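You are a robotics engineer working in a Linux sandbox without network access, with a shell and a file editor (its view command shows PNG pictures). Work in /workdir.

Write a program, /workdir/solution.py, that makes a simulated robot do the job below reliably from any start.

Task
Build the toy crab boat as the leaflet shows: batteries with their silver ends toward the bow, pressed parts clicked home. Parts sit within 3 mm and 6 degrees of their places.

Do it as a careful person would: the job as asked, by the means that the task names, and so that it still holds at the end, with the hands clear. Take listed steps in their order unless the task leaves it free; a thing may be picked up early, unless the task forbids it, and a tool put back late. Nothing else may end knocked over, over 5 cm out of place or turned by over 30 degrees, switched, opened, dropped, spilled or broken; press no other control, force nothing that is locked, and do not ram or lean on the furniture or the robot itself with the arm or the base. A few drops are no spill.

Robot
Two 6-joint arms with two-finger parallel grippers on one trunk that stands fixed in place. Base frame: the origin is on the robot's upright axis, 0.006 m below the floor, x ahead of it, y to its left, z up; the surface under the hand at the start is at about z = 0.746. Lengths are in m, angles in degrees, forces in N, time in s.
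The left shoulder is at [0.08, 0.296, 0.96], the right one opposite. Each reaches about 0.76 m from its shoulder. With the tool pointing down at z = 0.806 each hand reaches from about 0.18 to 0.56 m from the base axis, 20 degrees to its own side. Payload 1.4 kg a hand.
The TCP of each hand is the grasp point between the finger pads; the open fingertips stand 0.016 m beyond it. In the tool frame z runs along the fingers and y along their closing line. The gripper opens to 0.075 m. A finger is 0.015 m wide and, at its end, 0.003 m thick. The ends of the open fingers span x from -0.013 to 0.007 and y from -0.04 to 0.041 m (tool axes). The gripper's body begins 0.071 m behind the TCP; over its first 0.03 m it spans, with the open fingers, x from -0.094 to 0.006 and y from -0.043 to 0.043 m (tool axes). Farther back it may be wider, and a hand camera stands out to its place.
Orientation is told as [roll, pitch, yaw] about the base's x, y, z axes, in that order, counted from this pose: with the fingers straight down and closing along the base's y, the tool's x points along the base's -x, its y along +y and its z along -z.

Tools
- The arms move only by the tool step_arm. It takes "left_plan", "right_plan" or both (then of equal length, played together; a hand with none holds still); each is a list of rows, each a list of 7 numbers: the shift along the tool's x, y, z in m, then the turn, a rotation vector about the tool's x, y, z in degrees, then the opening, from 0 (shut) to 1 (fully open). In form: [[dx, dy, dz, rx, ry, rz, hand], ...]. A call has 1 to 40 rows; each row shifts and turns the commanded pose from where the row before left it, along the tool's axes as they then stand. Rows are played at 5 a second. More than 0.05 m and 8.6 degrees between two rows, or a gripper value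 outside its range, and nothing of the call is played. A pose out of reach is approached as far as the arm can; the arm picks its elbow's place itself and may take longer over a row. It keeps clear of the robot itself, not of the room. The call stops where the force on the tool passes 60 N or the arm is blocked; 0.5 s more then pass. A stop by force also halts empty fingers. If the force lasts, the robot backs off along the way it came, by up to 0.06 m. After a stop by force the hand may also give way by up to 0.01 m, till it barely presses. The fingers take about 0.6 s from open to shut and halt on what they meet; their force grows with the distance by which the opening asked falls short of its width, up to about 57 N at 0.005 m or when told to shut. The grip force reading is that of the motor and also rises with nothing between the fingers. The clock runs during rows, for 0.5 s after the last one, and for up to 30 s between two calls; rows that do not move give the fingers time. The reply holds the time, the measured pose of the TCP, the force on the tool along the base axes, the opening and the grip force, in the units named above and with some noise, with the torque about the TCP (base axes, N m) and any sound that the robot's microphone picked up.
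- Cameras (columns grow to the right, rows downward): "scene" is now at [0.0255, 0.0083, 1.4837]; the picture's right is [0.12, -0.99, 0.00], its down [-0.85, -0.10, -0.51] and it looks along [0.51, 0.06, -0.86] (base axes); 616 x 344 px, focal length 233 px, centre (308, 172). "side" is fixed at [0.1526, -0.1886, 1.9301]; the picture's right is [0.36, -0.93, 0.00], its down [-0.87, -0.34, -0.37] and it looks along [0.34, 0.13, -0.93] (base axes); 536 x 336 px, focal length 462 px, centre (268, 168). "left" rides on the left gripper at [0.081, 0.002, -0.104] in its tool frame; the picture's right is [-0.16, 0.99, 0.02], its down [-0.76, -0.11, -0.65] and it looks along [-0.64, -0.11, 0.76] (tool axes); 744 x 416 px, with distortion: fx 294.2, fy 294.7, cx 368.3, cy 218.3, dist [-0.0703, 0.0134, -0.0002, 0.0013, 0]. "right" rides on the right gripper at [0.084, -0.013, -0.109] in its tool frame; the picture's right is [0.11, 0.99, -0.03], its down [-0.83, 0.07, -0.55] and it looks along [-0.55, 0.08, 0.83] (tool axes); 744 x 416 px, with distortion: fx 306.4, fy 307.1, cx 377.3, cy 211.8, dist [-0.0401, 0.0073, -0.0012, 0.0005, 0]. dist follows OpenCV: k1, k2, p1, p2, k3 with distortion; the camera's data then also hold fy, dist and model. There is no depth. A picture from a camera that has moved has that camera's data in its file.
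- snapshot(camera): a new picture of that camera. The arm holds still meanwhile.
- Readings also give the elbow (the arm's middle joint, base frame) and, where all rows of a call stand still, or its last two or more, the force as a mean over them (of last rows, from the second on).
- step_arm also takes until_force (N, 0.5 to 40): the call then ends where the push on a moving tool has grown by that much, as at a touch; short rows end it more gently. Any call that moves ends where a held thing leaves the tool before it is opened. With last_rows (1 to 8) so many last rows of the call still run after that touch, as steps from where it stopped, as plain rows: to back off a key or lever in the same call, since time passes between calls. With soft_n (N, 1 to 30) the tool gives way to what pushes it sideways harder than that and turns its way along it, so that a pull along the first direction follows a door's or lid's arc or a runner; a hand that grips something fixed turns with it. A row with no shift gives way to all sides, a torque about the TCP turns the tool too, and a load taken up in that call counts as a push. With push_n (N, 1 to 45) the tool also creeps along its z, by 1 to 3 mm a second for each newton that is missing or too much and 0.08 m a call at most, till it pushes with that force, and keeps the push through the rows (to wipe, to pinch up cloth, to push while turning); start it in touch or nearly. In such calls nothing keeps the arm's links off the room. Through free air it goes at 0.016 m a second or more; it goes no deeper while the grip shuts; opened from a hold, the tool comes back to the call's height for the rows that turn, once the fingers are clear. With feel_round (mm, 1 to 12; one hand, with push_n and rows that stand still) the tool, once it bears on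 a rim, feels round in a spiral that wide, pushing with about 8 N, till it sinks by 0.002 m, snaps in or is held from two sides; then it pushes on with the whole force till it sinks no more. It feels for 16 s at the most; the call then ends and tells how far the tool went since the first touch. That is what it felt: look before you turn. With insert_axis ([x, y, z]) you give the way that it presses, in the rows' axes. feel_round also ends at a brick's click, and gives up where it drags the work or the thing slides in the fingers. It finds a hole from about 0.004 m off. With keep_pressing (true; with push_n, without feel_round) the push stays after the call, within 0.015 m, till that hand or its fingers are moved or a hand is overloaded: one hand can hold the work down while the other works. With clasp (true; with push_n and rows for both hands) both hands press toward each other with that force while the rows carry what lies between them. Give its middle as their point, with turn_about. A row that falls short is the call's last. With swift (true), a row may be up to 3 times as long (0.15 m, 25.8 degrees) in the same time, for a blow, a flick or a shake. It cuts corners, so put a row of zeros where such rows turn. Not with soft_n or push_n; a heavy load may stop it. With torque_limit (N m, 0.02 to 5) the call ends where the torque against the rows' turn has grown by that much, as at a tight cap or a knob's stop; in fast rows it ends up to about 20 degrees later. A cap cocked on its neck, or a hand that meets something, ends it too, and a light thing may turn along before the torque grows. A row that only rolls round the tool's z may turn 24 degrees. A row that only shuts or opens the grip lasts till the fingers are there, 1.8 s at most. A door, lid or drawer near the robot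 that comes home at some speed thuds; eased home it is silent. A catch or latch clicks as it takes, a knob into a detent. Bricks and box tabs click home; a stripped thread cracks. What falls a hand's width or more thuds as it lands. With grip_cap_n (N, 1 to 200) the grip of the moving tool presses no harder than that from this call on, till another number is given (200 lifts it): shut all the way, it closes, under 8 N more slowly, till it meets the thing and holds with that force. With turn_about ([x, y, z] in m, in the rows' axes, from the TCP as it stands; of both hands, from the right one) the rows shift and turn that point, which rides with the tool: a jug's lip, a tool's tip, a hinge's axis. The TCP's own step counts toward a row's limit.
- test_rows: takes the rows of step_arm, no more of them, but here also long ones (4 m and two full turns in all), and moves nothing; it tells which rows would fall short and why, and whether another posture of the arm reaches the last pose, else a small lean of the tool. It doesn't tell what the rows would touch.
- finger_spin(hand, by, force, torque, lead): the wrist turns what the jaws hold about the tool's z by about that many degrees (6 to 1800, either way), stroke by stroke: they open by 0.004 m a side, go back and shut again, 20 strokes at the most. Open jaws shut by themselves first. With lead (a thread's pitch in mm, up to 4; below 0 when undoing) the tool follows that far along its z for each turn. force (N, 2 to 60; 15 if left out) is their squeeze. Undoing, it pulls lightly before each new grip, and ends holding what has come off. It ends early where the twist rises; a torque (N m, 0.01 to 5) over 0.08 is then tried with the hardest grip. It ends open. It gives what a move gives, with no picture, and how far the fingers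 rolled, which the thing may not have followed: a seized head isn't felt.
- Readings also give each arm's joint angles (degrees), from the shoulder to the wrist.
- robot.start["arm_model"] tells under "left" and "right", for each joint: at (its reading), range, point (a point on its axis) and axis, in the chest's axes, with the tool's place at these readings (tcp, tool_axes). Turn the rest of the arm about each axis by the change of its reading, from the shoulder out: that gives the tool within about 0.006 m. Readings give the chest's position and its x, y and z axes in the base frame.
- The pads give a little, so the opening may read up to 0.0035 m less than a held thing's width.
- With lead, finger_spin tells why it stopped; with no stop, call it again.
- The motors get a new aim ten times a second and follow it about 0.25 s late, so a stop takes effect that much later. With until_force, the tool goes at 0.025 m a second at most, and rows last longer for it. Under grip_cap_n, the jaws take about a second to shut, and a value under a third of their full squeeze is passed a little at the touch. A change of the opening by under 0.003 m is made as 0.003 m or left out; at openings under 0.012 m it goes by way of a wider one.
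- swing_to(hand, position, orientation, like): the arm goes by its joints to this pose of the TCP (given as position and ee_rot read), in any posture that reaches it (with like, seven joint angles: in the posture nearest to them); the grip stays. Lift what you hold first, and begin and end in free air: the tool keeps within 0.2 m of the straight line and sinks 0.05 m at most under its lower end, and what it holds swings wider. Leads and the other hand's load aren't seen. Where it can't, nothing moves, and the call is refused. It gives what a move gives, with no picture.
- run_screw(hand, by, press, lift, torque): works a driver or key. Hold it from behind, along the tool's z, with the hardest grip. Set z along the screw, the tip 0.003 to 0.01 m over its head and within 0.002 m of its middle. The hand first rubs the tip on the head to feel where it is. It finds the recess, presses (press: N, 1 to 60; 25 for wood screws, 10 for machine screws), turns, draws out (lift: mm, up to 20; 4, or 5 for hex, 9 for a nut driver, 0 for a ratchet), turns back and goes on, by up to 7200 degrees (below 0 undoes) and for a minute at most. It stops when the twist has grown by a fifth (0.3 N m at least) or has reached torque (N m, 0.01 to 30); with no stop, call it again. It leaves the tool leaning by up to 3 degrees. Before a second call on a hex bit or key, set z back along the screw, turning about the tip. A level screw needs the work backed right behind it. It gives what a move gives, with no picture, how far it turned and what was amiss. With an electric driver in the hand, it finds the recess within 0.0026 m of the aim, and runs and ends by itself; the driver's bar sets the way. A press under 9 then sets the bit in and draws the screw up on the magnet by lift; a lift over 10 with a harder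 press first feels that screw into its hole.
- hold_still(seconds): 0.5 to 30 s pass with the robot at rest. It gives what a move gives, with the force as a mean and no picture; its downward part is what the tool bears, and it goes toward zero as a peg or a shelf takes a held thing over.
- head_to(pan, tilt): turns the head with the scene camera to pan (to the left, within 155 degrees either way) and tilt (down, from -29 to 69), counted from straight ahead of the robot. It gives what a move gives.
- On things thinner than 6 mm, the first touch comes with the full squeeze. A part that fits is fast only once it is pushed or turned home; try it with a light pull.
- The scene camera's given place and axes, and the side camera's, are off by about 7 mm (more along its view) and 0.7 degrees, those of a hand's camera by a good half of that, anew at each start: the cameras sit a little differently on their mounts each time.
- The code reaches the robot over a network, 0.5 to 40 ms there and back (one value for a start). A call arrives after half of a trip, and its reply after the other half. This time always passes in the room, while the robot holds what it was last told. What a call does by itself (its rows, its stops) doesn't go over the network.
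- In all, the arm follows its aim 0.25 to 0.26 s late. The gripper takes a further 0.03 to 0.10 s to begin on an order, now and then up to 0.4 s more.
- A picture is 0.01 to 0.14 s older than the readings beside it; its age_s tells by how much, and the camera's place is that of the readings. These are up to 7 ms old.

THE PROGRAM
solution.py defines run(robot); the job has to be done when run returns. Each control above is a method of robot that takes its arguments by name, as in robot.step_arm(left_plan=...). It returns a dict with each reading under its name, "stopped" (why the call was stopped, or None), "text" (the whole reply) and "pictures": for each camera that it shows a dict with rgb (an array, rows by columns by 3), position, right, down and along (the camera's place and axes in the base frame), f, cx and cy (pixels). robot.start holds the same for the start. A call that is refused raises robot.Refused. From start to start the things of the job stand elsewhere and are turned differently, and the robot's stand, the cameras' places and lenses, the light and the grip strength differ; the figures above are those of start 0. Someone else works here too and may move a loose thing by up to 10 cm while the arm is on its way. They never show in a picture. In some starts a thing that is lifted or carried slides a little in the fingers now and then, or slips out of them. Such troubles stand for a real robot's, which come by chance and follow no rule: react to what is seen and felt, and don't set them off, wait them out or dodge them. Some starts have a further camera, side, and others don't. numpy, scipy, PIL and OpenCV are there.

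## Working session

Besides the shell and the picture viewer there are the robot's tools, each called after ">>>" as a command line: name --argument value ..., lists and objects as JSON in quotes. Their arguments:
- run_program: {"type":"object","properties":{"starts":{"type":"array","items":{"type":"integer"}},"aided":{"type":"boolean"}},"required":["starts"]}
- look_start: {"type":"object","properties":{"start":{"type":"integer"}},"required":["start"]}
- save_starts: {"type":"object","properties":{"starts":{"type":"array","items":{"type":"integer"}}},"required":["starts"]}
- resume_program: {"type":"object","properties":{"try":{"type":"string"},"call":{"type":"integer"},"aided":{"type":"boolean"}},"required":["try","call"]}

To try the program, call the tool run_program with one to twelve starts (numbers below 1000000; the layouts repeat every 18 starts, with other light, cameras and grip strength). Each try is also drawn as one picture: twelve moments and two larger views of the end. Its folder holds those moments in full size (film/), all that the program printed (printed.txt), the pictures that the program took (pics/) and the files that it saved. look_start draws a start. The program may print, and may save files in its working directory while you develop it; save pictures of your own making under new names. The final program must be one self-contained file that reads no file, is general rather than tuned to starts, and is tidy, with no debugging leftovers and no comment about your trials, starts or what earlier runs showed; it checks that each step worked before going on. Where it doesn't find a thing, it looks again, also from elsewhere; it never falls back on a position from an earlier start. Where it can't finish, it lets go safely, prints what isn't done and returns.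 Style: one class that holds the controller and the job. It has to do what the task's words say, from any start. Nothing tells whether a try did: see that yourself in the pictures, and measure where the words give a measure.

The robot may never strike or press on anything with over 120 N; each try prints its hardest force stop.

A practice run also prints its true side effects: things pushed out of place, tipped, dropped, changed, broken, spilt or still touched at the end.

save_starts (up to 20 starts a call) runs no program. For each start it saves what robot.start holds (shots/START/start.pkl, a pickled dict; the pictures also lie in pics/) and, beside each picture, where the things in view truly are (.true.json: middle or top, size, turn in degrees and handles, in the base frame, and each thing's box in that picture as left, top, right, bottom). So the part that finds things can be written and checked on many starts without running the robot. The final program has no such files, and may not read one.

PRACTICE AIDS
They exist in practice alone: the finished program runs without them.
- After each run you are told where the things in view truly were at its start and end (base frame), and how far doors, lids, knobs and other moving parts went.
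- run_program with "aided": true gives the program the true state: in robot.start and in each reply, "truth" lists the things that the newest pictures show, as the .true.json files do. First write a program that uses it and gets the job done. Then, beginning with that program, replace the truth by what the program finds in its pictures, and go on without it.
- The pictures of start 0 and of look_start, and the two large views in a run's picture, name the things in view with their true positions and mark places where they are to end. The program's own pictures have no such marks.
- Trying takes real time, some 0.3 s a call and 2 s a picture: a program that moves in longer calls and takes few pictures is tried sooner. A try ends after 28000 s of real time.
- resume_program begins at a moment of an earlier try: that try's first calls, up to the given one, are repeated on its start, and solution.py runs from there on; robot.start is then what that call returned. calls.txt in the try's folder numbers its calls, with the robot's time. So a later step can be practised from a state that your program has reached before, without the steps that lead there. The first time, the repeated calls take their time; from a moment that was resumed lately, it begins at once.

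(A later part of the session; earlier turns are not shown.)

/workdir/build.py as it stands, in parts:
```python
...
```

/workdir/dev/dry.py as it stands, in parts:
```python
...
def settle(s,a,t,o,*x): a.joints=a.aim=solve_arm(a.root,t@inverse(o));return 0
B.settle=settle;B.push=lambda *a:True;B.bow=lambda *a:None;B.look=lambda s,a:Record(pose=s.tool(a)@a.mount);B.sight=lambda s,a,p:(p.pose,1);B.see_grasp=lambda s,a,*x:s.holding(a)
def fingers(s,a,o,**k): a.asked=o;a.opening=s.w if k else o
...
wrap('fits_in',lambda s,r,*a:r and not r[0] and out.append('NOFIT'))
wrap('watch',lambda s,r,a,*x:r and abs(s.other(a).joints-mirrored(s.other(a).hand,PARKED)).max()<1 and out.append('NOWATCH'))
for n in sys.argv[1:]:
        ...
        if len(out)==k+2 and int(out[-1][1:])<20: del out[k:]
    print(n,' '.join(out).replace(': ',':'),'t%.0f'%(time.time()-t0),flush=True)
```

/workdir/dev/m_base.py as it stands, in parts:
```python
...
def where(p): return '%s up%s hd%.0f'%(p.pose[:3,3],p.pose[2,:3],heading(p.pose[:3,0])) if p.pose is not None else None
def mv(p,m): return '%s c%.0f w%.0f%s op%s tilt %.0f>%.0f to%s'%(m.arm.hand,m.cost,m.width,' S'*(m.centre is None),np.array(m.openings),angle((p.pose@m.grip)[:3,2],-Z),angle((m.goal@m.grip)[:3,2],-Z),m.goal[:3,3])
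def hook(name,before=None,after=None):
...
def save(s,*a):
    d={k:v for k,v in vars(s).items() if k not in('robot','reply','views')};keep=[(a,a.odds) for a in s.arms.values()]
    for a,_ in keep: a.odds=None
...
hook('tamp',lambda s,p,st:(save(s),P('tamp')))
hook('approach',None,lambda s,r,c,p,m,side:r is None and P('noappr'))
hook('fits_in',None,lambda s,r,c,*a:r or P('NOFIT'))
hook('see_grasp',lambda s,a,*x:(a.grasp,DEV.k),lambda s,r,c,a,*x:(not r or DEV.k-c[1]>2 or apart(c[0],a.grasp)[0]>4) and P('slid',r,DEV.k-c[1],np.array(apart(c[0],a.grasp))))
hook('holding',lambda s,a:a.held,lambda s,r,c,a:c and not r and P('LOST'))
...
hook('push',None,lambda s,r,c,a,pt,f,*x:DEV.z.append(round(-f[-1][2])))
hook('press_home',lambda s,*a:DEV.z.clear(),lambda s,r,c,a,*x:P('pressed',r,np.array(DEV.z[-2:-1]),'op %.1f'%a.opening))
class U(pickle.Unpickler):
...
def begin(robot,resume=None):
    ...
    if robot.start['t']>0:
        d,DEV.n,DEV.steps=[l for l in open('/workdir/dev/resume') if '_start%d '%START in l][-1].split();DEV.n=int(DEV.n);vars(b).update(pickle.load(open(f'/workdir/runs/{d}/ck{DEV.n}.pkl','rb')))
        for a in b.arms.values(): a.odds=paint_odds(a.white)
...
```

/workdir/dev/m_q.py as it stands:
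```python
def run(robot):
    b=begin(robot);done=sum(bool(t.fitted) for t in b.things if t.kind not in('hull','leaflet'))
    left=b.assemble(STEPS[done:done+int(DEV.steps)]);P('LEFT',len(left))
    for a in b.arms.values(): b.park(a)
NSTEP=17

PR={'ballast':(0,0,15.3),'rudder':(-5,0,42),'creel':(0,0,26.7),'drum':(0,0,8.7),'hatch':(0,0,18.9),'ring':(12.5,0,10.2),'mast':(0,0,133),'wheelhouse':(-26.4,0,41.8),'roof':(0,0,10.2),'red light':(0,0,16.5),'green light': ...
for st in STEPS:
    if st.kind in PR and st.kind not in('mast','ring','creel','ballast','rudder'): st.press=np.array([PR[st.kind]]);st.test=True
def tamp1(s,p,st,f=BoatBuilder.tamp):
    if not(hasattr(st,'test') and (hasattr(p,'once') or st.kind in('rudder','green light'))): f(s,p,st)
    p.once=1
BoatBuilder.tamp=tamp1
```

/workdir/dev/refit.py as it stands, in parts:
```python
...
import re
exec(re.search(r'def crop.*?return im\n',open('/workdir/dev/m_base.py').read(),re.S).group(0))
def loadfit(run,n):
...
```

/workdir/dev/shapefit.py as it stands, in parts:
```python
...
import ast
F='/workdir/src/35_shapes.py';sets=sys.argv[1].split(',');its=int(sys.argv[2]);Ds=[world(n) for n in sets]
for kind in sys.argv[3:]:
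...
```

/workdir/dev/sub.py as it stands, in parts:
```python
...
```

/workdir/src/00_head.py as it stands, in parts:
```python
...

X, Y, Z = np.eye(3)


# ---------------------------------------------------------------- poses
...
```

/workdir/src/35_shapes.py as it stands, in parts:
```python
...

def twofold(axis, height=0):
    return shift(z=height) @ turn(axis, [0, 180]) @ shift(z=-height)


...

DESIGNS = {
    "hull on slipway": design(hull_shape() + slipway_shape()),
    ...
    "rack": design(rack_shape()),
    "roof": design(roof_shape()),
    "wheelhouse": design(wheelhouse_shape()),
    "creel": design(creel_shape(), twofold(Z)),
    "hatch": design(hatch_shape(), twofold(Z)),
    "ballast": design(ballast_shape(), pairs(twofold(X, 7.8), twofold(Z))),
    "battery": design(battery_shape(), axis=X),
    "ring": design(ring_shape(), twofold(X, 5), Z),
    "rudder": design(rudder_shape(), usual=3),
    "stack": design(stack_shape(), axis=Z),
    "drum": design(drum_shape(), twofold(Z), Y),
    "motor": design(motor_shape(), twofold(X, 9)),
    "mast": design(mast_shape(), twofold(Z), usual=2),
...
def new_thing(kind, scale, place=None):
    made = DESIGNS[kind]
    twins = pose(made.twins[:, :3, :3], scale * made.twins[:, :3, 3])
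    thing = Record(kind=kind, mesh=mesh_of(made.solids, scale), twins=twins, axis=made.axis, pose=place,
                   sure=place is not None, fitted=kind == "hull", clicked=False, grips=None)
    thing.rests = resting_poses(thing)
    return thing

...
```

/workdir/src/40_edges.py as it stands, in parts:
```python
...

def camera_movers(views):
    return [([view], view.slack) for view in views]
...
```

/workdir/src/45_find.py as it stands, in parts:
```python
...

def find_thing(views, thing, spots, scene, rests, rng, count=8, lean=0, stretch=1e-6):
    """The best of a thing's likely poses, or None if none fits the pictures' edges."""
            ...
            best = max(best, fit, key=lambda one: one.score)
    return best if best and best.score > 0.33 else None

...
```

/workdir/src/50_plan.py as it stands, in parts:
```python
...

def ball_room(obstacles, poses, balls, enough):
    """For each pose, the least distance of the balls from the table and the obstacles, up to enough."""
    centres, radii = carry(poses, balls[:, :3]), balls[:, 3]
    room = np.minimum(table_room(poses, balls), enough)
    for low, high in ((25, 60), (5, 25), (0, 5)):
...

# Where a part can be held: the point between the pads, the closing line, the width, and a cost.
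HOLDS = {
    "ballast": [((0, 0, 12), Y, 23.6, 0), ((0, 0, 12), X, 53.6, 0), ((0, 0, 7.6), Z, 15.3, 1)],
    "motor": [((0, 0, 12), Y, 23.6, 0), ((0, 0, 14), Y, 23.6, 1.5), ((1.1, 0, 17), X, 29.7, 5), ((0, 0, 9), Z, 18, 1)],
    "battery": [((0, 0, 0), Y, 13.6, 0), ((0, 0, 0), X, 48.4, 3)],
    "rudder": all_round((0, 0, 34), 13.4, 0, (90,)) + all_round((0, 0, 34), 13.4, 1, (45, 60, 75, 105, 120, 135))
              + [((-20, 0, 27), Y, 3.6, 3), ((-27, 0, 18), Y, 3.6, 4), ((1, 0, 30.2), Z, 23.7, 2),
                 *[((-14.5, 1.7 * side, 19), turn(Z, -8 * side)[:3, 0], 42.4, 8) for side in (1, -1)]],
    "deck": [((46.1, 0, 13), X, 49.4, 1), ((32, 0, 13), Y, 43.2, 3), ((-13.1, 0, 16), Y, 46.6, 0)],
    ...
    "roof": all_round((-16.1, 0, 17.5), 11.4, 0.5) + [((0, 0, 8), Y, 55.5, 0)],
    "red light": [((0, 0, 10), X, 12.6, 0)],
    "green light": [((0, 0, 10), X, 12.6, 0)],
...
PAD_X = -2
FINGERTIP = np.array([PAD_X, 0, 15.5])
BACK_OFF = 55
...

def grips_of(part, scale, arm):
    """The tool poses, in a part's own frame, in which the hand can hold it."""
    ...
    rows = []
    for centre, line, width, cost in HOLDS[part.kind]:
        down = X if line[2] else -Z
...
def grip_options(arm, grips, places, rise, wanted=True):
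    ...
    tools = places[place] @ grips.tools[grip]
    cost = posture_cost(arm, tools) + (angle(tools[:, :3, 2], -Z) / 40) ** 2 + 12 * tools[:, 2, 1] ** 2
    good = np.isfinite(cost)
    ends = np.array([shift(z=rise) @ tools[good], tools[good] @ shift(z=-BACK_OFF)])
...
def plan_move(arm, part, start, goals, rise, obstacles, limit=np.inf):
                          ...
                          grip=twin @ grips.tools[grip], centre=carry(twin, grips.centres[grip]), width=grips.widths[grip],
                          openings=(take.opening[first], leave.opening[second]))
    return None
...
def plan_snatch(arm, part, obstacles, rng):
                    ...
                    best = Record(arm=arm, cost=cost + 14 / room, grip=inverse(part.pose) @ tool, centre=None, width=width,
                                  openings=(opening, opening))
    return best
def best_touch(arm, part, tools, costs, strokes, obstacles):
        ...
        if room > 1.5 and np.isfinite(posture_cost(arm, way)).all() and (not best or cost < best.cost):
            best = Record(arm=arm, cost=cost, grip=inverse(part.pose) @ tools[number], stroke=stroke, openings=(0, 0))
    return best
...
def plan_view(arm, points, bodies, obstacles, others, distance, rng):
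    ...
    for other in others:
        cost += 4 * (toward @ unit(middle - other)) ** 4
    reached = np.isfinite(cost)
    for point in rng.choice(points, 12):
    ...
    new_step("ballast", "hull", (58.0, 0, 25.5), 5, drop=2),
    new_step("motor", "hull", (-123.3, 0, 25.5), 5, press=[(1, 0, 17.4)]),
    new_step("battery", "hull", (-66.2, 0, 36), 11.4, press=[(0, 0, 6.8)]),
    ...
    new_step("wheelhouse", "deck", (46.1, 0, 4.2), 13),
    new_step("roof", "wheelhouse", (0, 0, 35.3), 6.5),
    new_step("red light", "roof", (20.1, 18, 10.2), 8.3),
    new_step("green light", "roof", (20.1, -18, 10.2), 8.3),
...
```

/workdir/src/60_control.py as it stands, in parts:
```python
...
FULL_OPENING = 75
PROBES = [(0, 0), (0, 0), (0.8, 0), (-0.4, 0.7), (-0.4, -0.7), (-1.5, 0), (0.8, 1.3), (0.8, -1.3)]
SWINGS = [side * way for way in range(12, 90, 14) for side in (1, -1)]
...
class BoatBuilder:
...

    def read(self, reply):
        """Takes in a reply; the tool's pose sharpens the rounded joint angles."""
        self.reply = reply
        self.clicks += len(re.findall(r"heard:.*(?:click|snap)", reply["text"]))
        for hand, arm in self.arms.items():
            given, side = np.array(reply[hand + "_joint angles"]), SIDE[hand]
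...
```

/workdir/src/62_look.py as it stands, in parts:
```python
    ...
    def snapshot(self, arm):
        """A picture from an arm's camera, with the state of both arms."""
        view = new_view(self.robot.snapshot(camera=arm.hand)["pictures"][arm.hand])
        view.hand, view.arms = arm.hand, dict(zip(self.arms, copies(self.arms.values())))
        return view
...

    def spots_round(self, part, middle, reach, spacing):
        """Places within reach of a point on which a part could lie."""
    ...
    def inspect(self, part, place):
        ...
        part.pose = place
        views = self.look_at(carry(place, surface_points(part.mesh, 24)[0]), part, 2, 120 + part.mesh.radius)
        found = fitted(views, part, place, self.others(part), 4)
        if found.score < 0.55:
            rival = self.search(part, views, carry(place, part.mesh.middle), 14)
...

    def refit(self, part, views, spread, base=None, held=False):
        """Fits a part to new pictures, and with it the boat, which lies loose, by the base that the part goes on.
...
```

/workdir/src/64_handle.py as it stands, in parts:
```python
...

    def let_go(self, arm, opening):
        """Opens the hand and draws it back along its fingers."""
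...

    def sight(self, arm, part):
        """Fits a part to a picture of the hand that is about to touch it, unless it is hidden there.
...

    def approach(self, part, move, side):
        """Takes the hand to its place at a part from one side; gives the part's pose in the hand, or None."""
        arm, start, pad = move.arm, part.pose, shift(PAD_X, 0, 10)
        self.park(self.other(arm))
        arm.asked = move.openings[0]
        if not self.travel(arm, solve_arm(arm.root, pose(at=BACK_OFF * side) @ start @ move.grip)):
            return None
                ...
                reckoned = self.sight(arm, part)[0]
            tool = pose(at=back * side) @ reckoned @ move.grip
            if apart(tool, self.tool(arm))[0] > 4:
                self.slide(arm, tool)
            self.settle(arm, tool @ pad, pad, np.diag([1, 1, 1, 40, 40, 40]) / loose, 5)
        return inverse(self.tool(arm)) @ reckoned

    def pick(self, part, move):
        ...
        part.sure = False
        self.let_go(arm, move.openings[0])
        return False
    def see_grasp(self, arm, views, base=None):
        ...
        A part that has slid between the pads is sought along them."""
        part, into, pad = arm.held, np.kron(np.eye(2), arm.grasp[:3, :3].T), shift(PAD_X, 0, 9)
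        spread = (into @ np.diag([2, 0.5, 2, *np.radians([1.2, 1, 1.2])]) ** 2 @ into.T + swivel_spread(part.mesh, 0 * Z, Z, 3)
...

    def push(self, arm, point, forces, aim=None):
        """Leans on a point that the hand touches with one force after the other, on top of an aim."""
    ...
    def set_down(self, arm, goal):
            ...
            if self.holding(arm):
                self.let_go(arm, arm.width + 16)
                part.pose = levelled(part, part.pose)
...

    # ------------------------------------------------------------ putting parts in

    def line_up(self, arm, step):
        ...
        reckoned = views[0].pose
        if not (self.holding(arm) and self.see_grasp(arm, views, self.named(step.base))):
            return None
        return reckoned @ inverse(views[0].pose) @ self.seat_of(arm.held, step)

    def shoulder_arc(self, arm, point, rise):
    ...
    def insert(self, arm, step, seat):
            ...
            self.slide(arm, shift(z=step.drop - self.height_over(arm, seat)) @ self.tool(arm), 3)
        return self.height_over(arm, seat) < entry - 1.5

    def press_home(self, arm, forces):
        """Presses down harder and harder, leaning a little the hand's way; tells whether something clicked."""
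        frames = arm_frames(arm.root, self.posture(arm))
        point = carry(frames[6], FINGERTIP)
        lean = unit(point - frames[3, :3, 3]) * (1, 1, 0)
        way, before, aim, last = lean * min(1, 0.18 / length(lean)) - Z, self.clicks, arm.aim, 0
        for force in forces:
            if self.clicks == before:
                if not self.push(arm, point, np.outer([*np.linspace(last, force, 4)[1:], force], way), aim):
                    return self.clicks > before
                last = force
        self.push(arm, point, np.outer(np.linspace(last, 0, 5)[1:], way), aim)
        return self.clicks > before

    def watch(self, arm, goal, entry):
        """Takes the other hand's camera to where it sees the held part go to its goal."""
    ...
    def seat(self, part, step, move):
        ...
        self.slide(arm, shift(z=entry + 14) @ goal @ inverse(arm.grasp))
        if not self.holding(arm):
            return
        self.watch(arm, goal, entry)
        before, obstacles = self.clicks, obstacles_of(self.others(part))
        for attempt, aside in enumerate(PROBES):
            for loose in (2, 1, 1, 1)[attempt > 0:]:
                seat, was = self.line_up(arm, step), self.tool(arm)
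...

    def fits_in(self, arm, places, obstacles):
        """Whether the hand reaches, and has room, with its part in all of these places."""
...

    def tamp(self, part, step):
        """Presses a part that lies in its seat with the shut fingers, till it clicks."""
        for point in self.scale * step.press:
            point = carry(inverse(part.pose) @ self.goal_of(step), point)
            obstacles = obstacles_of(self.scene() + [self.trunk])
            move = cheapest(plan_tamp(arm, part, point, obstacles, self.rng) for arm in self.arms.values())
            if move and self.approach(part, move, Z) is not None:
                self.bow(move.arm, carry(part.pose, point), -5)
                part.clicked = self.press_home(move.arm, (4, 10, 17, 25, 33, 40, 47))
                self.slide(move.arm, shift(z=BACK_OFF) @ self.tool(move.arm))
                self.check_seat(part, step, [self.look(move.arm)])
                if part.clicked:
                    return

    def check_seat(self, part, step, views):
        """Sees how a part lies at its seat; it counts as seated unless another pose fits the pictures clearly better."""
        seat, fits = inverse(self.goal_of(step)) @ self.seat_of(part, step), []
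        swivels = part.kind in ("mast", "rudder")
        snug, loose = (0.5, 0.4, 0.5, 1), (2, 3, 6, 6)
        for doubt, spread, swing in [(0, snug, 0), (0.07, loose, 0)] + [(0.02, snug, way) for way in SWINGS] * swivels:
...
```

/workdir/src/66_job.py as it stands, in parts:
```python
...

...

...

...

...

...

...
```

```bash
cd /workdir; cp -r src /tmp/src_bak1; cat > /tmp/e.py <<'EOF'
import sys;sys.path.insert(0,'/workdir/dev')
from sub import sub
# ---- shapes
sub('src/35_shapes.py',('def twofold(','DESIGNS ='),'''def twofold(axis, x=0, z=0):
    return shift(x, 0, z) @ turn(axis, [0, 180]) @ shift(-x, 0, -z)


def design(solids, twins=AS_IT_IS, axis=None, usual=1, mimics=AS_IT_IS):
    """A kind of thing: its shape, the turns that leave it looking the same, the axis of a round one,
    in how many ways it usually lies, and the turns that leave it with much the same outline."""
    return Record(solids=solids, twins=twins, axis=axis, usual=usual, mimics=mimics[1:])


''','design(roof_shape())','design(roof_shape(), mimics=twofold(Z))',
'design(wheelhouse_shape())','design(wheelhouse_shape(), mimics=pairs(twofold(X, z=20.9), turn(Z, [0, 90, 180, 270])))',
'design(hatch_shape(), twofold(Z))','design(hatch_shape(), twofold(Z), mimics=turn(Z, [0, 90]))',
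'twofold(X, 7.8)','twofold(X, z=7.8)','twofold(X, 5)','twofold(X, z=5)',
'design(battery_shape(), axis=X)','design(battery_shape(), axis=X, mimics=twofold(Z))',
'design(stack_shape(), axis=Z)','design(stack_shape(), axis=Z, mimics=twofold(X, z=17.5))',
'design(motor_shape(), twofold(X, 9))','design(motor_shape(), twofold(X, z=9), mimics=twofold(Z, 1.1))',
('    twins = pose(made.twins','    thing.rests'),'''    twins, mimics = (pose(turns[:, :3, :3], scale * turns[:, :3, 3]) for turns in (made.twins, made.mimics))
    thing = Record(kind=kind, mesh=mesh_of(made.solids, scale), twins=twins, mimics=mimics, axis=made.axis, pose=place,
                   sure=place is not None, fitted=kind == "hull", clicked=False, grips=None)
''')
sub('src/00_head.py','X, Y, Z = np.eye(3)\n','X, Y, Z = np.eye(3)\nAS_IT_IS = np.eye(4)[None]\n')
sub('src/45_find.py','def find_thing(','''def best_mimic(views, thing, found, scene, lean):
    """Of the poses in which a thing has much the same outline, the one that fits best."""
    return max([found] + [fitted(views, thing, place, scene, lean) for place in found.pose @ thing.mimics],
               key=lambda one: one.score)


def find_thing(''','    return best if best and best.score > 0.33 else None','    best = best and best_mimic(views, thing, best, scene, lean)\n    return best if best and best.score > 0.33 else None')
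sub('src/40_edges.py','def camera_movers(','''def place_all(things, places):
    for thing, place in zip(things, places):
        thing.pose = place


def camera_movers(''')
# ---- plan
sub('src/50_plan.py','''# Where a part can be held: the point between the pads, the closing line, the width, and a cost.
HOLDS = {''','''# Where a part can be held: the point between the pads, the closing line, the width, and a cost.
# A part that swivels on its peg is turned by one of its flats.
FLATS = {"mast": [((0, y, 97.4), X, 3.6, 0) for y in (-19, 19)],
         "rudder": [((-20, 0, 27), Y, 3.6, 0), ((-27, 0, 18), Y, 3.6, 1)]}
HOLDS = {''',('    "rudder": all_round','                 *[((-14.5'),'''    "rudder": FLATS["rudder"] + all_round((0, 0, 34), 13.4, 5, range(45, 136, 15))
              + [((1, 0, 30.2), Z, 23.7, 2),
''','def grips_of(part, scale, arm):','def grips_of(part, scale, arm, holds=HOLDS):','in HOLDS[part.kind]:','in holds[part.kind]:',
'''    cost = posture_cost(arm, tools) + (angle(tools[:, :3, 2], -Z) / 40) ** 2 + 12 * tools[:, 2, 1] ** 2
''','''    tilt, low_eye = angle(tools[:, :3, 2], -Z), np.maximum(0.35 - tools[:, 2, :3] @ unit(arm.mount[:3, 3]), 0)
    cost = posture_cost(arm, tools) + (tilt / 40) ** 2 + (tilt / 55) ** 6 + 12 * tools[:, 2, 1] ** 2 + 12 * low_eye ** 2
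''','openings=(take.opening[first], leave.opening[second]))','opening=take.opening[first])','openings=(opening, opening))','opening=opening)','openings=(0, 0))','opening=0)',
'''        cost += 4 * (toward @ unit(middle - other)) ** 4
''','''        way = unit(middle - other)
        cost += 4 * (toward @ way) ** 4 + 5 * (toward[:, :2] @ way[:2]) ** 2
''','(-123.3, 0, 25.5), 5,','(-123.3, 0, 25.5), 6,',
'(0, 0, 35.3), 6.5)','(0, 0, 35.3), 6.5, press=[(2, 0, 10.2), (-16.1, 0, 22.2)])','10.2), 8.3)','10.2), 8.3, press=[(0, 0, 16.5)])')
# ---- control
sub('src/60_control.py','''    def read(self, reply):''','''    def listen(self, reply):
        self.clicks += len(re.findall(r"heard:.*(?:click|snap)", reply["text"]))

    def read(self, reply):''','''        self.clicks += len(re.findall(r"heard:.*(?:click|snap)", reply["text"]))
        for hand''','''        self.listen(reply)
        for hand''','PROBES = [(0, 0), (0, 0), (0.8, 0), (-0.4, 0.7), (-0.4, -0.7), (-1.5, 0), (0.8, 1.3), (0.8, -1.3)]','PROBES = [(0, 0), (0, 0), (0.8, 0), (0, 0), (-0.4, 0.7), (-0.4, -0.7), (-1.5, 0), (0.8, 1.3), (0.8, -1.3)]')
# ---- look
sub('src/62_look.py','''        view = new_view(self.robot.snapshot(camera=arm.hand)["pictures"][arm.hand])
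''','''        reply = self.robot.snapshot(camera=arm.hand)
        self.listen(reply)
        view = new_view(reply["pictures"][arm.hand])
''','''    def spots_round(''','''    def close_views(self, part, views=()):
        """Makes up two close pictures of a part."""
        points = carry(part.pose, surface_points(part.mesh, 24)[0])
        return self.look_at(points, part, 2 - len(views), 120 + part.mesh.radius, views) if len(views) < 2 else views

    def spots_round(''','''        views = self.look_at(carry(place, surface_points(part.mesh, 24)[0]), part, 2, 120 + part.mesh.radius)
        found = fitted(views, part, place, self.others(part), 4)
''','''        views = self.close_views(part)
        if (abs(carry(inverse(self.named("hull").pose), place[:3, 3])[:2]) < (230, 70)).all():
            self.see_boat(views, part)
        found = best_mimic(views, part, fitted(views, part, place, self.others(part), 4), self.others(part), 4)
''',('    def refit(',None),'''    def see_boat(self, views, part):
        """Fits the boat, which slides on its slipway, to pictures that were taken for a part."""
        boat = [thing for thing in self.others(part) if thing.fitted]
        hull = boat[0]
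        for _ in range(3):
            cameras, places, fits = [view.pose for view in views], np.array([thing.pose for thing in boat]), []
            for ahead in (0, -7, 7):
                place_all(views + boat, [*cameras, *pose(at=ahead * hull.pose[:3, 0]) @ places])
                movers = camera_movers(views) + [(boat, upright_spread(hull.pose, 4, 0.2, 0.2, 1))]
                fit = fit_edges(views, self.scene() + [TABLE], boat, movers, (20, 12, 6), lights=LIGHTS)
                fits.append((fit.scores @ fit.counts / (fit.counts.sum() + 60), [one.pose for one in views + boat]))
            score, best = max(fits, key=lambda fit: fit[0])
            place_all(views + boat, best if score > 0.25 else [*cameras, *places])
            if apart(hull.pose, places[0])[0] < 4:
                break

    def refit(self, part, views, spread, base=None, held=False):
        """Fits a part to new pictures, and with it the boat, by the base that the part goes on.

        A held part rides with the first view."""
        bodies, movers = [part], camera_movers(views) + [([part], spread)]
        if held:
            movers[0][0].append(part)
        if base:
            bodies.append(base)
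            boat = [thing for thing in self.others(part) if thing.fitted]
            movers.append((boat, upright_spread(boat[0].pose, 1, 0.3, 0.3, 0.5)))
        focus = None if part.kind in BIG else carry(part.pose, part.mesh.middle * (1, 1, 0))
        raised = carry(part.pose, part.mesh.corners)[:, 2].min() > 3
        reaches = (18, 10, 5, 3)[bool(base) or all(np.trace(view.slack) < 4 for view in views):]
        return fit_edges(views, self.scene() + [TABLE], bodies, movers, reaches, focus=focus, lights=LIGHTS[:4 if raised else 1])

    def best_fit(self, part, views, guesses, base, held=False, more=(), enough=0):
        """Fits a part from each guess, which is a doubt, a pose and its spread, and from more while none is good enough.

        The part, the views and the boat stay as the best fit leaves them."""
        movers, fits = views + self.scene(), []
        before = [one.pose for one in movers]
        for doubt, place, spread in [*guesses, *more]:
            if len(fits) < len(guesses) or max(fit.score for fit in fits) < enough:
                place_all(movers + [part], before + [place])
                score = self.refit(part, views, spread, base, held).scores[0]
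                fits.append(Record(score=score - doubt, doubt=doubt, places=[one.pose for one in movers]))
        best = max(fits, key=lambda fit: fit.score)
        place_all(movers, best.places)
        return best
''')
# ---- handle
sub('src/64_handle.py',('    def let_go(','    def sight('),'''    def let_go(self, arm):
        """Opens the hand as wide as leaves it most room, and draws it back along its fingers."""
        self.holding(arm)
        arm.held = None
        way, obstacles = self.tool(arm) @ shift(z=[0, -8, -25, -BACK_OFF]), self.obstacles(arm)
        openings = np.clip(arm.width + np.array([24, 18, 12, 8, 5]), arm.opening + 5, FULL_OPENING)
        rooms = [ball_room(obstacles, way, hand_balls(arm, opening), 10, False).min() for opening in openings]
        self.set_fingers(arm, openings[np.argmax(rooms)])
        self.slide(arm, shift(z=2) @ self.tool(arm) @ shift(z=-BACK_OFF))

''','move.openings[0]\n        if not self.travel','move.opening\n        if not self.travel','self.let_go(arm, move.openings[0])','self.let_go(arm)','self.let_go(arm, arm.width + 16)','self.let_go(arm)',
'''        arm, start, pad = move.arm, part.pose, shift(PAD_X, 0, 10)
''','''        arm, start = move.arm, part.pose
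''','''            tool = pose(at=back * side) @ reckoned @ move.grip
            if apart(tool, self.tool(arm))[0] > 4:
                self.slide(arm, tool)
            self.settle(arm, tool @ pad, pad, np.diag([1, 1, 1, 40, 40, 40]) / loose, 5)
''','''            self.reach(arm, pose(at=back * side) @ reckoned @ move.grip, loose)
''','    def approach(','''    def reach(self, arm, tool, loose=1, pace=12):
        """Goes straight to a tool pose, and settles the pads there."""
        if apart(tool, self.tool(arm))[0] > 4:
            self.slide(arm, tool, pace)
        self.settle(arm, tool @ PAD, PAD, np.diag([1, 1, 1, 40, 40, 40]) / loose, 5)

    def approach(''',
('        part, into, pad = arm.held','    def push('),'''        part, tool = arm.held, views[0].pose @ inverse(arm.mount)

        def guesses(doubt, grasps):
            return [(doubt, tool @ grasp, grasp_spread(part.mesh, grasp) / (1 if doubt else 5)) for grasp in grasps]

        likely = guesses(0, [arm.first_grasp]) + guesses(0.05, [arm.grasp])
        if base and arm.match == 1:
            likely += guesses(0.12, arm.grasp @ part.mimics)
        slides = PAD @ nudge(self.rng.normal(size=(20, 6)) * (4, 0, 4, 0, 0.2, 0)) @ inverse(PAD) @ arm.grasp
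        fit = self.best_fit(part, views, likely, base, True, guesses(0.12, slides), np.clip(0.8 * arm.match, 0.2, 0.3))
        arm.grasp, arm.match = arm.mount @ inverse(views[0].pose) @ part.pose, fit.score
        arm.first_grasp = arm.grasp if fit.doubt else arm.first_grasp
        return fit.score > 0.15

''','''    # ------------------------------------------------------------ putting parts in
''','''    # ------------------------------------------------------------ putting parts in
''','''        if not (self.holding(arm) and self.see_grasp(arm, views, self.named(step.base))):
            return None
        return reckoned @ inverse(views[0].pose) @ self.seat_of(arm.held, step)
''','''        if not self.holding(arm):
            return None
        self.see_boat(views, arm.held)
        seen, seat = self.see_grasp(arm, views, self.named(step.base)), self.seat_of(arm.held, step)
        return reckoned @ inverse(views[0].pose) @ seat if seen and apart(seat, arm.held.pose)[1] < 25 else None
''',('    def watch(','    def fits_in('),'''    def watch(self, arm, goal, entry, eyes):
        """Takes the other hand's camera to where it sees the held part go to its goal, and adds that place to the eyes."""
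        part, watcher, tool = arm.held, self.other(arm), goal @ inverse(arm.grasp)
        worker = [arm_bodies(arm_frames(arm.root, solve_arm(arm.root, place)), arm.opening, arm.mount, False)
                  for place in (shift(z=entry) @ tool, tool, tool @ shift(z=-BACK_OFF))]
        points = carry(shift(z=[0, entry + 5]) @ goal, surface_points(part.mesh, 40)[0]).reshape(-1, 3)
        watcher.asked = 0
        plan = plan_view(watcher, points, self.others(part) + worker[0], obstacles_of(sum(worker, self.scene() + [self.trunk])),
                         [(tool @ arm.mount)[:3, 3]] + eyes[-1:], 130 + 80 * (part.kind in BIG), self.rng)
        if plan.posture is not None and self.travel(watcher, plan.posture):
            eyes.append((self.tool(watcher) @ watcher.mount)[:3, 3])

    def thread(self, arm, step, goal):
        """Lines the held part up and lowers it, again and again a little aside, till it goes in; tells whether it did."""
        entry, obstacles, eyes = step.entry * self.scale, obstacles_of(self.others(arm.held)), []
        for attempt, aside in enumerate(PROBES):
            if attempt % 3 == 0 and self.holding(arm):
                self.watch(arm, goal, entry, eyes)
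            for loose in (2, 1, 1, 1)[attempt > 0:]:
                seat, was = self.line_up(arm, step), self.tool(arm)
                if seat is None or not self.fits_in(arm, shift(z=step.drop + np.array([2, entry])) @ seat, obstacles):
                    return False
                miss = self.hover(arm, shift(*aside, entry - 0.5) @ seat, loose)
                if loose == 1 and miss < 2 and apart(was, self.tool(arm))[0] * reach_doubt(arm.joints) < 4:
                    break
            if self.holding(arm) and self.insert(arm, step, seat):
                return self.holding(arm)
            self.bow(arm, seat[:3, 3], 5)
        return False

    def seat(self, part, step, move):
        """Takes the held part to its seat, with the other hand's camera watching, and puts it in."""
        arm, entry, goal = move.arm, step.entry * self.scale, shift(z=-step.drop) @ move.goal
        if not (self.travel(arm, solve_arm(arm.root, shift(z=entry + 25) @ move.goal @ move.grip)) and self.holding(arm)):
            return
        self.slide(arm, shift(z=entry + 14) @ goal @ inverse(arm.grasp))
        if not self.thread(arm, step, goal):
            self.slide(arm, shift(z=20) @ self.tool(arm))
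            self.park(self.other(arm))
            return
        eyes = [arm, self.other(arm)]
        if len(step.press) and not self.clicks:
            self.park(eyes.pop())
            self.press_home(arm, (3, 7, 12, 18))
        self.push(arm, goal[:3, 3], [-Z])
        self.let_go(arm)
        self.check_seat(part, step, [self.look(one) for one in eyes])

''','''        return self.height_over(arm, seat) < entry - 1.5
''','''        if step.drop + 1 < self.height_over(arm, seat) < entry - 1.5 and not len(step.press):
            self.press_home(arm, (3,))
        return self.height_over(arm, seat) < entry - 1.5 or self.clicks > 0
''',('    def press_home(','    def watch('),'''    def press_home(self, arm, forces):
        """Presses down harder and harder, leaning a little the hand's way, till something clicks."""
        frames = arm_frames(arm.root, self.posture(arm))
        point = carry(frames[6], FINGERTIP)
        lean = unit(point - frames[3, :3, 3]) * (1, 1, 0)
        way, aim, last = lean * min(1, 0.18 / length(lean)) - Z, arm.aim, 0
        for force in forces:
            if not self.clicks:
                if not self.push(arm, point, np.outer([*np.linspace(last, force, 4)[1:], force], way), aim):
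                    return
                last = force
        self.push(arm, point, np.outer(np.linspace(last, 0, 5)[1:], way), aim)

''',('    def tamp(',None),'''    def tamp(self, part, step):
        """Presses a part that lies in its seat with the shut fingers, till it clicks."""
        for point in self.scale * step.press:
            if part.clicked or not self.engaged(part, step):
                return
            point = carry(inverse(self.seat_of(part, step)) @ self.goal_of(step), point)
            obstacles = obstacles_of(self.scene() + [self.trunk])
            move = cheapest(plan_tamp(arm, part, point, obstacles, self.rng) for arm in self.arms.values())
            if move:
                if self.approach(part, move, Z) is not None:
                    self.bow(move.arm, carry(part.pose, point), -5)
                    self.press_home(move.arm, (4, 10, 17, 25, 33, 40, 47))
                    self.slide(move.arm, shift(z=BACK_OFF) @ self.tool(move.arm))
                self.check_seat(part, step, [self.look(move.arm)])

    def swivel(self, part, step):
        """Turns a part on its peg: the fingers lead it loosely by a flat and then shut on it; tells whether they could."""
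        flat = Record(twins=AS_IT_IS, axis=None, grips=grips_of(part, self.scale, self.arms["left"], FLATS))
        obstacles = obstacles_of(self.others(part) + [self.trunk])
        for share in (1, 0.5):
            goal = part.pose @ turn(Z, share * heading((inverse(part.pose) @ self.seat_of(part, step))[:3, 0]))
            move = best_move(self.arms.values(), flat, part.pose, goal[None], 0, obstacles)
            grasp = self.approach(part, move, -(part.pose @ move.grip)[:3, 2]) if move else None
            if grasp is not None:
                arm, swing = move.arm, turn(Z, heading((inverse(part.pose) @ goal)[:3, 0]))
                tool, arm.width, part.pose = self.tool(arm) @ grasp @ swing @ move.grip, move.width, part.pose @ swing
                self.set_fingers(arm, move.width + 8)
                self.reach(arm, tool, 0.7, 4)
                self.set_fingers(arm, 0, grip_cap_n=10)
                self.let_go(arm)
                self.check_seat(part, step, [self.look(arm)])
                return True
        return False

    def check_seat(self, part, step, views=()):
        """Sees how a part lies at its seat; it counts as seated unless another pose fits the pictures clearly better."""
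        part.clicked = len(step.press) > 0 and self.clicks > 0
        views = views if part.clicked else self.close_views(part, views)
        self.see_boat(views, part)
        seat, swivels = self.seat_of(part, step), part.kind in FLATS
        snug, loose = (upright_spread(seat, *spread) + swivel_spread(part.mesh, 0 * Z, Z, 8 * swivels)
                       for spread in ((0.5, 0.4, 0.5, 1), (2, 3, 6, 6)))
        guesses = [(0, seat, snug)] + [(0.02, seat @ turn(Z, way), snug) for way in SWINGS if swivels]
        guesses += [(0.07, shift(z=rise) @ seat, loose) for rise in (0, step.entry / 2) if not part.clicked]
        part.sure = self.best_fit(part, views, guesses, self.named(step.base)).score > 0.25 or part.clicked
        part.pose = self.seat_of(part, step) if part.clicked else part.pose
'''),
sub('src/50_plan.py','FINGERTIP = np','PAD = shift(PAD_X, 0, 10)\nFINGERTIP = np','def grips_of(','''def grasp_spread(mesh, grasp):
    """The covariance of a held part's pose: it may have slid along the pads, or turned between them."""
    into = np.kron(np.eye(2), grasp[:3, :3].T)
    return (into @ np.diag([2, 0.5, 2, *np.radians([1.2, 1, 1.2])]) ** 2 @ into.T + swivel_spread(mesh, 0 * Z, Z, 3)
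            + swivel_spread(mesh, (inverse(grasp) @ PAD)[:3, 3], grasp[1, :3], 4))


def grips_of(''')
# ---- job
sub('src/66_job.py',('    def seated(','    def errand('),'''    def seated(self, part, step):
        middle = pose(at=part.mesh.middle)
        far, turned = apart(part.pose @ middle, self.seat_of(part, step) @ middle)
        return far < 2.2 and turned < (3 if part.kind in FLATS else 4)

    def engaged(self, part, step):
        """Whether a part has begun to go in all round, so that it can be pressed home."""
        off = carry(part.pose, part.mesh.corners) - carry(self.seat_of(part, step), part.mesh.corners)
        return length(off.mean(0)[:2]) < 5 and length(off).max() < 10 and off[:, 2].max() < step.entry * self.scale - 0.5

    def on_peg(self, part, step):
        goal = self.goal_of(step)
        return part.kind in FLATS and apart(part.pose, goal)[0] < 2.5 and angle(part.pose[:3, 2], goal[:3, 2]) < 4

''',('    def fit_part(','    def explore('),'''    def fit_part(self, part, step):
        """Does one step of the leaflet; whatever goes wrong, it looks and goes on from what it sees."""
        self.clicks = nudged = stuck = 0
        for _ in range(18):
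            if stuck == 3 or any(arm.held for arm in self.arms.values()) or not (part.sure or self.locate(part)):
                break
            if self.seated(part, step) and (self.clicks or not len(step.press)):
                part.fitted = True
                break
            nudged += 1
            if nudged < 4 and len(step.press) and self.engaged(part, step):
                self.tamp(part, step)
            elif not (nudged < 6 and self.on_peg(part, step) and self.swivel(part, step)):
                nudged = 0
                if not self.advance(part, step):
                    if stuck:
                        self.make_room(part)
                    part.sure, stuck = False, stuck + 1
        return part.fitted

    def review(self):
        """Sees that the parts that swivel have not been turned by the later steps; gives those that it can't set right."""
        undone = []
        for step in STEPS:
            if step.kind in FLATS:
                part = self.named(step.kind)
                part.fitted = False
                self.check_seat(part, step)
                undone += [] if self.fit_part(part, step) else [step]
        return undone

''','''                return steps[number:]
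        return []''','''                return steps[number:]
        return self.review()''','self.let_go(arm, arm.width + 16)','self.let_go(arm)')
sub('src/50_plan.py','''def ball_room(obstacles, poses, balls, enough):''','def ball_room(obstacles, poses, balls, enough, table=True):','room = np.minimum(table_room(poses, balls), enough)','room = np.minimum(table_room(poses, balls) if table else np.full(len(poses), np.inf), enough)')
sub('dev/m_base.py','np.array(m.openings)','round(m.opening)',"P('pressed',r,","P('pressed',s.clicks>0,","DEV.k-c[1]>2 or","DEV.k-c[1]>9 or",
"hook('approach'","hook('swivel',lambda s,p,st:(save(s),P('swivel')),lambda s,r,*a:r or P('noswivel'))\nhook('see_boat',lambda s,v,p:s.named('hull').pose,lambda s,r,c,v,p:(apart(c,s.named('hull').pose)[0]>3 or apart(c,s.named('hull').pose)[0]==0) and P('boat',(inverse(c)@s.named('hull').pose)[:3,3]))\nhook('watch',lambda s,a,g,e,eyes:len(eyes),lambda s,r,c,a,g,e,eyes:len(eyes)>c or P('NOWATCH'))\nhook('approach'")
open('/workdir/dev/m_q.py','w').write('''def run(robot):
    b=begin(robot);done=sum(bool(t.fitted) for t in b.things if t.kind not in('hull','leaflet'))
    if done+int(DEV.steps)<17: b.review=lambda:[]
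    left=b.assemble(STEPS[done:done+int(DEV.steps)]);P('LEFT',len(left))
    for a in b.arms.values(): b.park(a)
''')
sub('dev/m_base.py',"not in('robot','reply','views')","not in('robot','reply','views','review')")
sub('dev/dry.py',"wrap('watch',lambda s,r,a,*x:r and abs(s.other(a).joints-mirrored(s.other(a).hand,PARKED)).max()<1 and","wrap('watch',lambda s,r,a,*x:r and not x[-1] and","B.settle=settle;","B.settle=settle;B.swing=B.see_boat=lambda *a:None;",
"    print(n,' '","""    for st in STEPS:
        if st.kind in FLATS:
            for yaw in (10,-35):
                p=b.named(st.kind);p.fitted=False;p.pose=b.goal_of(st)@turn(Z,yaw);b.w=4;b.swivel(p,st) or out.append('NOSWIVEL%s%d'%(st.kind,yaw));p.fitted=True
    print(n,' '""")
EOF
python3 /tmp/e.py && python3 build.py && cd dev && cat ck.py | head -20 && (timeout 500 python3 dry.py 2 > /tmp/d1.txt 2>&1 &) ; cd /workdir/dev; timeout 500 python3 dry.py 14 2>&1 | tail; sleep 20; tail /tmp/d1.txt
```

```text
import os;os.environ.setdefault('OPENBLAS_NUM_THREADS','1')
import sys;sys.path.insert(0,'/workdir/dev')
from lib import *
import pickle,glob,time
np.set_printoptions(precision=1,suppress=True,linewidth=220)
def ck(run,n):
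    b=BoatBuilder.__new__(BoatBuilder);vars(b).update(pickle.load(open(glob.glob('/workdir/runs/*'+run)[-1]+f'/ck{n}.pkl','rb')));return b
def fake(n):
    b=pickle.load(open(glob.glob(f'/workdir/runs/01[234]_start{n}')[0]+'/b.pkl','rb'))
    b.things=[t if t.kind=='leaflet' else Record(**{**vars(new_thing(t.kind,b.scale,t.pose)),'sure':t.sure}) for t in b.things]
    for h,a in b.arms.items(): a.joints=a.aim=mirrored(h,PARKED);a.asked=a.opening=0
    return b
COL={'wood':(140,190,220),'brown':(50,80,120),'slipway':(40,70,110),'blue':(110,50,20),'oxide':(40,40,140),'black':(20,20,20),'white':(240,240,240),'lead':(90,90,90),'red':(30,30,220),'cell':(40,100,20),'green':(60,130,40),'net':(40,90,190),'orange':(30,110,250),'yellow':(30,190,230),'red lamp':(0,0,255),'green lamp':(0,220,0),'brass':(40,160,190),'any':(200,200,255)}
def topmap(b,k=.55,label=''):
    im=np.full((int(900*k),int(1500*k),3),170,np.uint8);px=lambda p:np.round(np.stack([(700-p[...,1])*k,(1000-p[...,0])*k],-1)).astype(np.int32)
    cv2.fillConvexPoly(im,px(b.top),(215,215,215));F=[];names=list(PAINTS)
    for t in b.scene():
        c=carry(t.pose,t.mesh.corners)[t.mesh.faces];F+=[(f[:,2].mean(),f,names[p]) for f,p in zip(c,t.mesh.paints)]
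    for _,f,p in sorted(F,key=lambda x:x[0]): cv2.fillConvexPoly(im,px(f),COL.get(p,(150,150,150)))
    for a in b.arms.values():
14 |rudd:l17 l9 |G:|mast:l11 r11 |whee:r37 r13 |roof:l9 r12 |red :l25 |gree:r33 t55
```

```bash
cd /workdir/dev; tail -3 /tmp/d1.txt; cat > t2.py <<'EOF'
from ck import *
def d(p,st,m): return '%s c%.0f t%.0f>%.0f e%.0f'%(m.arm.hand[0],m.cost,angle((st@m.grip)[:3,2],-Z),angle((m.goal@m.grip)[:3,2],-Z),np.degrees(np.arcsin((m.goal@m.grip)[2,:3]@unit(m.arm.mount[:3,3])))) if m else '-'
for n in sys.argv[1:]:
    b=fake(n);o=[]
    for st in STEPS:
        p=next(t for t in b.things if t.kind==st.kind and not t.fitted)
        if 'light' in st.kind:
            e=b.errand(p,st);m=b.plan_direct(e,p.pose);s=b.plan_stop(e);m2=s and b.plan_direct(e,s.goal)
            o.append('%s up%.0f [%s] or [%s up%.0f + %s]'%(st.kind[0],p.pose[2,2],d(p,p.pose,m),d(p,p.pose,s),s.goal[2,2] if s else 0,d(p,s and s.goal,m2)))
        p.pose=b.goal_of(st);p.fitted=True
    print(n,*o,flush=True)
EOF
(timeout 560 python3 t2.py 14 2 0 7 > /tmp/d1.txt 2>&1 &); timeout 560 python3 t2.py 16 6 11 3; sleep 15; cat /tmp/d1.txt
```

```text
16 r up-0 [-] or [r c17 t19>18 e36 up-0 + l c23 t37>55 e-3] g up-0 [r c27 t37>55 e71] or [r c14 t3>3 e52 up-0 + r c23 t37>55 e-1]
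6 r up-0 [-] or [r c25 t37>37 e16 up-0 + l c26 t37>55 e-2] g up-0 [l c29 t42>50 e77] or [l c14 t3>3 e50 up-0 + l c26 t37>55 e-2]
11 r up-0 [r c28 t32>60 e-7] or [r c14 t3>3 e54 up-0 + r c27 t37>55 e-2] g up-0 [r c26 t37>55 e-2] or [r c14 t3>3 e51 up-0 + r c27 t37>55 e-2]
3 r up-0 [-] or [r c15 t14>13 e40 up-0 + r c23 t37>55 e-2] g up-0 [-] or [- up0 + -]
2 |batt:l12 l14 |G:drum.l14 |cree:r8 l10 |mast:l8 r11 |whee:r15 l12 |roof:l9 l12 |red :r16 l23 |gree:r21 l24 t125
e55 up-0 + r c24 t37>55 e-2]
2 r up-0 [-] or [r c16 t17>17 e35 up-0 + l c23 t37>55 e-2] g up-0 [-] or [r c21 t30>28 e24 up-0 + l c23 t37>55 e-2]
0 r up-0 [r c25 t35>55 e-5] or [r c15 t15>17 e32 up-0 + l c24 t37>55 e-5] g up0 [-] or [r c29 t47>43 e6 up-0 + l c23 t37>55 e-5]
7 r up-0 [-] or [- up0 + -] g up-0 [-] or [- up0 + -]
```

```bash
cd /workdir/dev; python3 - <<'EOF'
from sub import sub
sub('src/50_plan.py','[((0, 0, 10), X, 12.6, 0)]','[((0, 0, 10), X, 12.6, 0), ((0, 0, 13), X, 12.6, 1)]')
EOF
python3 ../build.py; grep -n "^FINGER = " -A4 ../src/37_robot.py; (timeout 560 python3 t2.py 14 2 0 > /tmp/d2.txt 2>&1 &); timeout 560 python3 t2.py 16 6 11; sleep 15; cat /tmp/d2.txt
```

```text
4:FINGER = np.array([(-58, -94, 6.3, 2.8, 23), (-50, -76, 6.3, 2.5, 22), (-40, -57, 6.3, 1.8, 19),
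5-                   (-30, -44, 6.3, 1.2, 14.5), (-20, -34, 6.3, .7, 10), (-10, -25, 6.3, .4, 6),
6-                   (0, -18, 6.3, .2, 4.2), (10, -11, 5.5, 0, 2.5), (15.5, -6, 3, 0, 1.2)])
7-
8-
16 r up-0 [-] or [r c17 t19>18 e36 up-0 + l c23 t37>55 e-3] g up-0 [r c26 t37>55 e71] or [r c14 t3>3 e52 up-0 + r c23 t37>55 e-1]
6 r up-0 [-] or [r c25 t32>32 e21 up-0 + l c26 t37>55 e-2] g up-0 [l c29 t42>50 e77] or [l c14 t3>3 e50 up-0 + l c26 t37>55 e-2]
11 r up-0 [r c28 t32>60 e-7] or [r c14 t3>3 e54 up-0 + r c27 t37>55 e-2] g up-0 [r c26 t37>55 e-2] or [r c14 t3>3 e51 up-0 + r c28 t42>50 e77]
14 r up-0 [l c25 t32>60 e-7] or [l c15 t7>7 e59 up-0 + r c24 t37>55 e-2] g up0 [r c32 t13>75 e-22] or [r c14 t4>3 e55 up-0 + r c23 t37>55 e-2]
2 r up-0 [-] or [r c16 t17>17 e35 up-0 + l c23 t37>55 e-2] g up-0 [-] or [r c21 t30>28 e24 up-0 + l c23 t37>55 e-2]
0 r up-0 [r c25 t35>55 e-5] or [r c15 t15>17 e32 up-0 + l c24 t37>55 e-5] g up0 [-] or [r c29 t47>43 e6 up-0 + l c23 t37>55 e-5]
```

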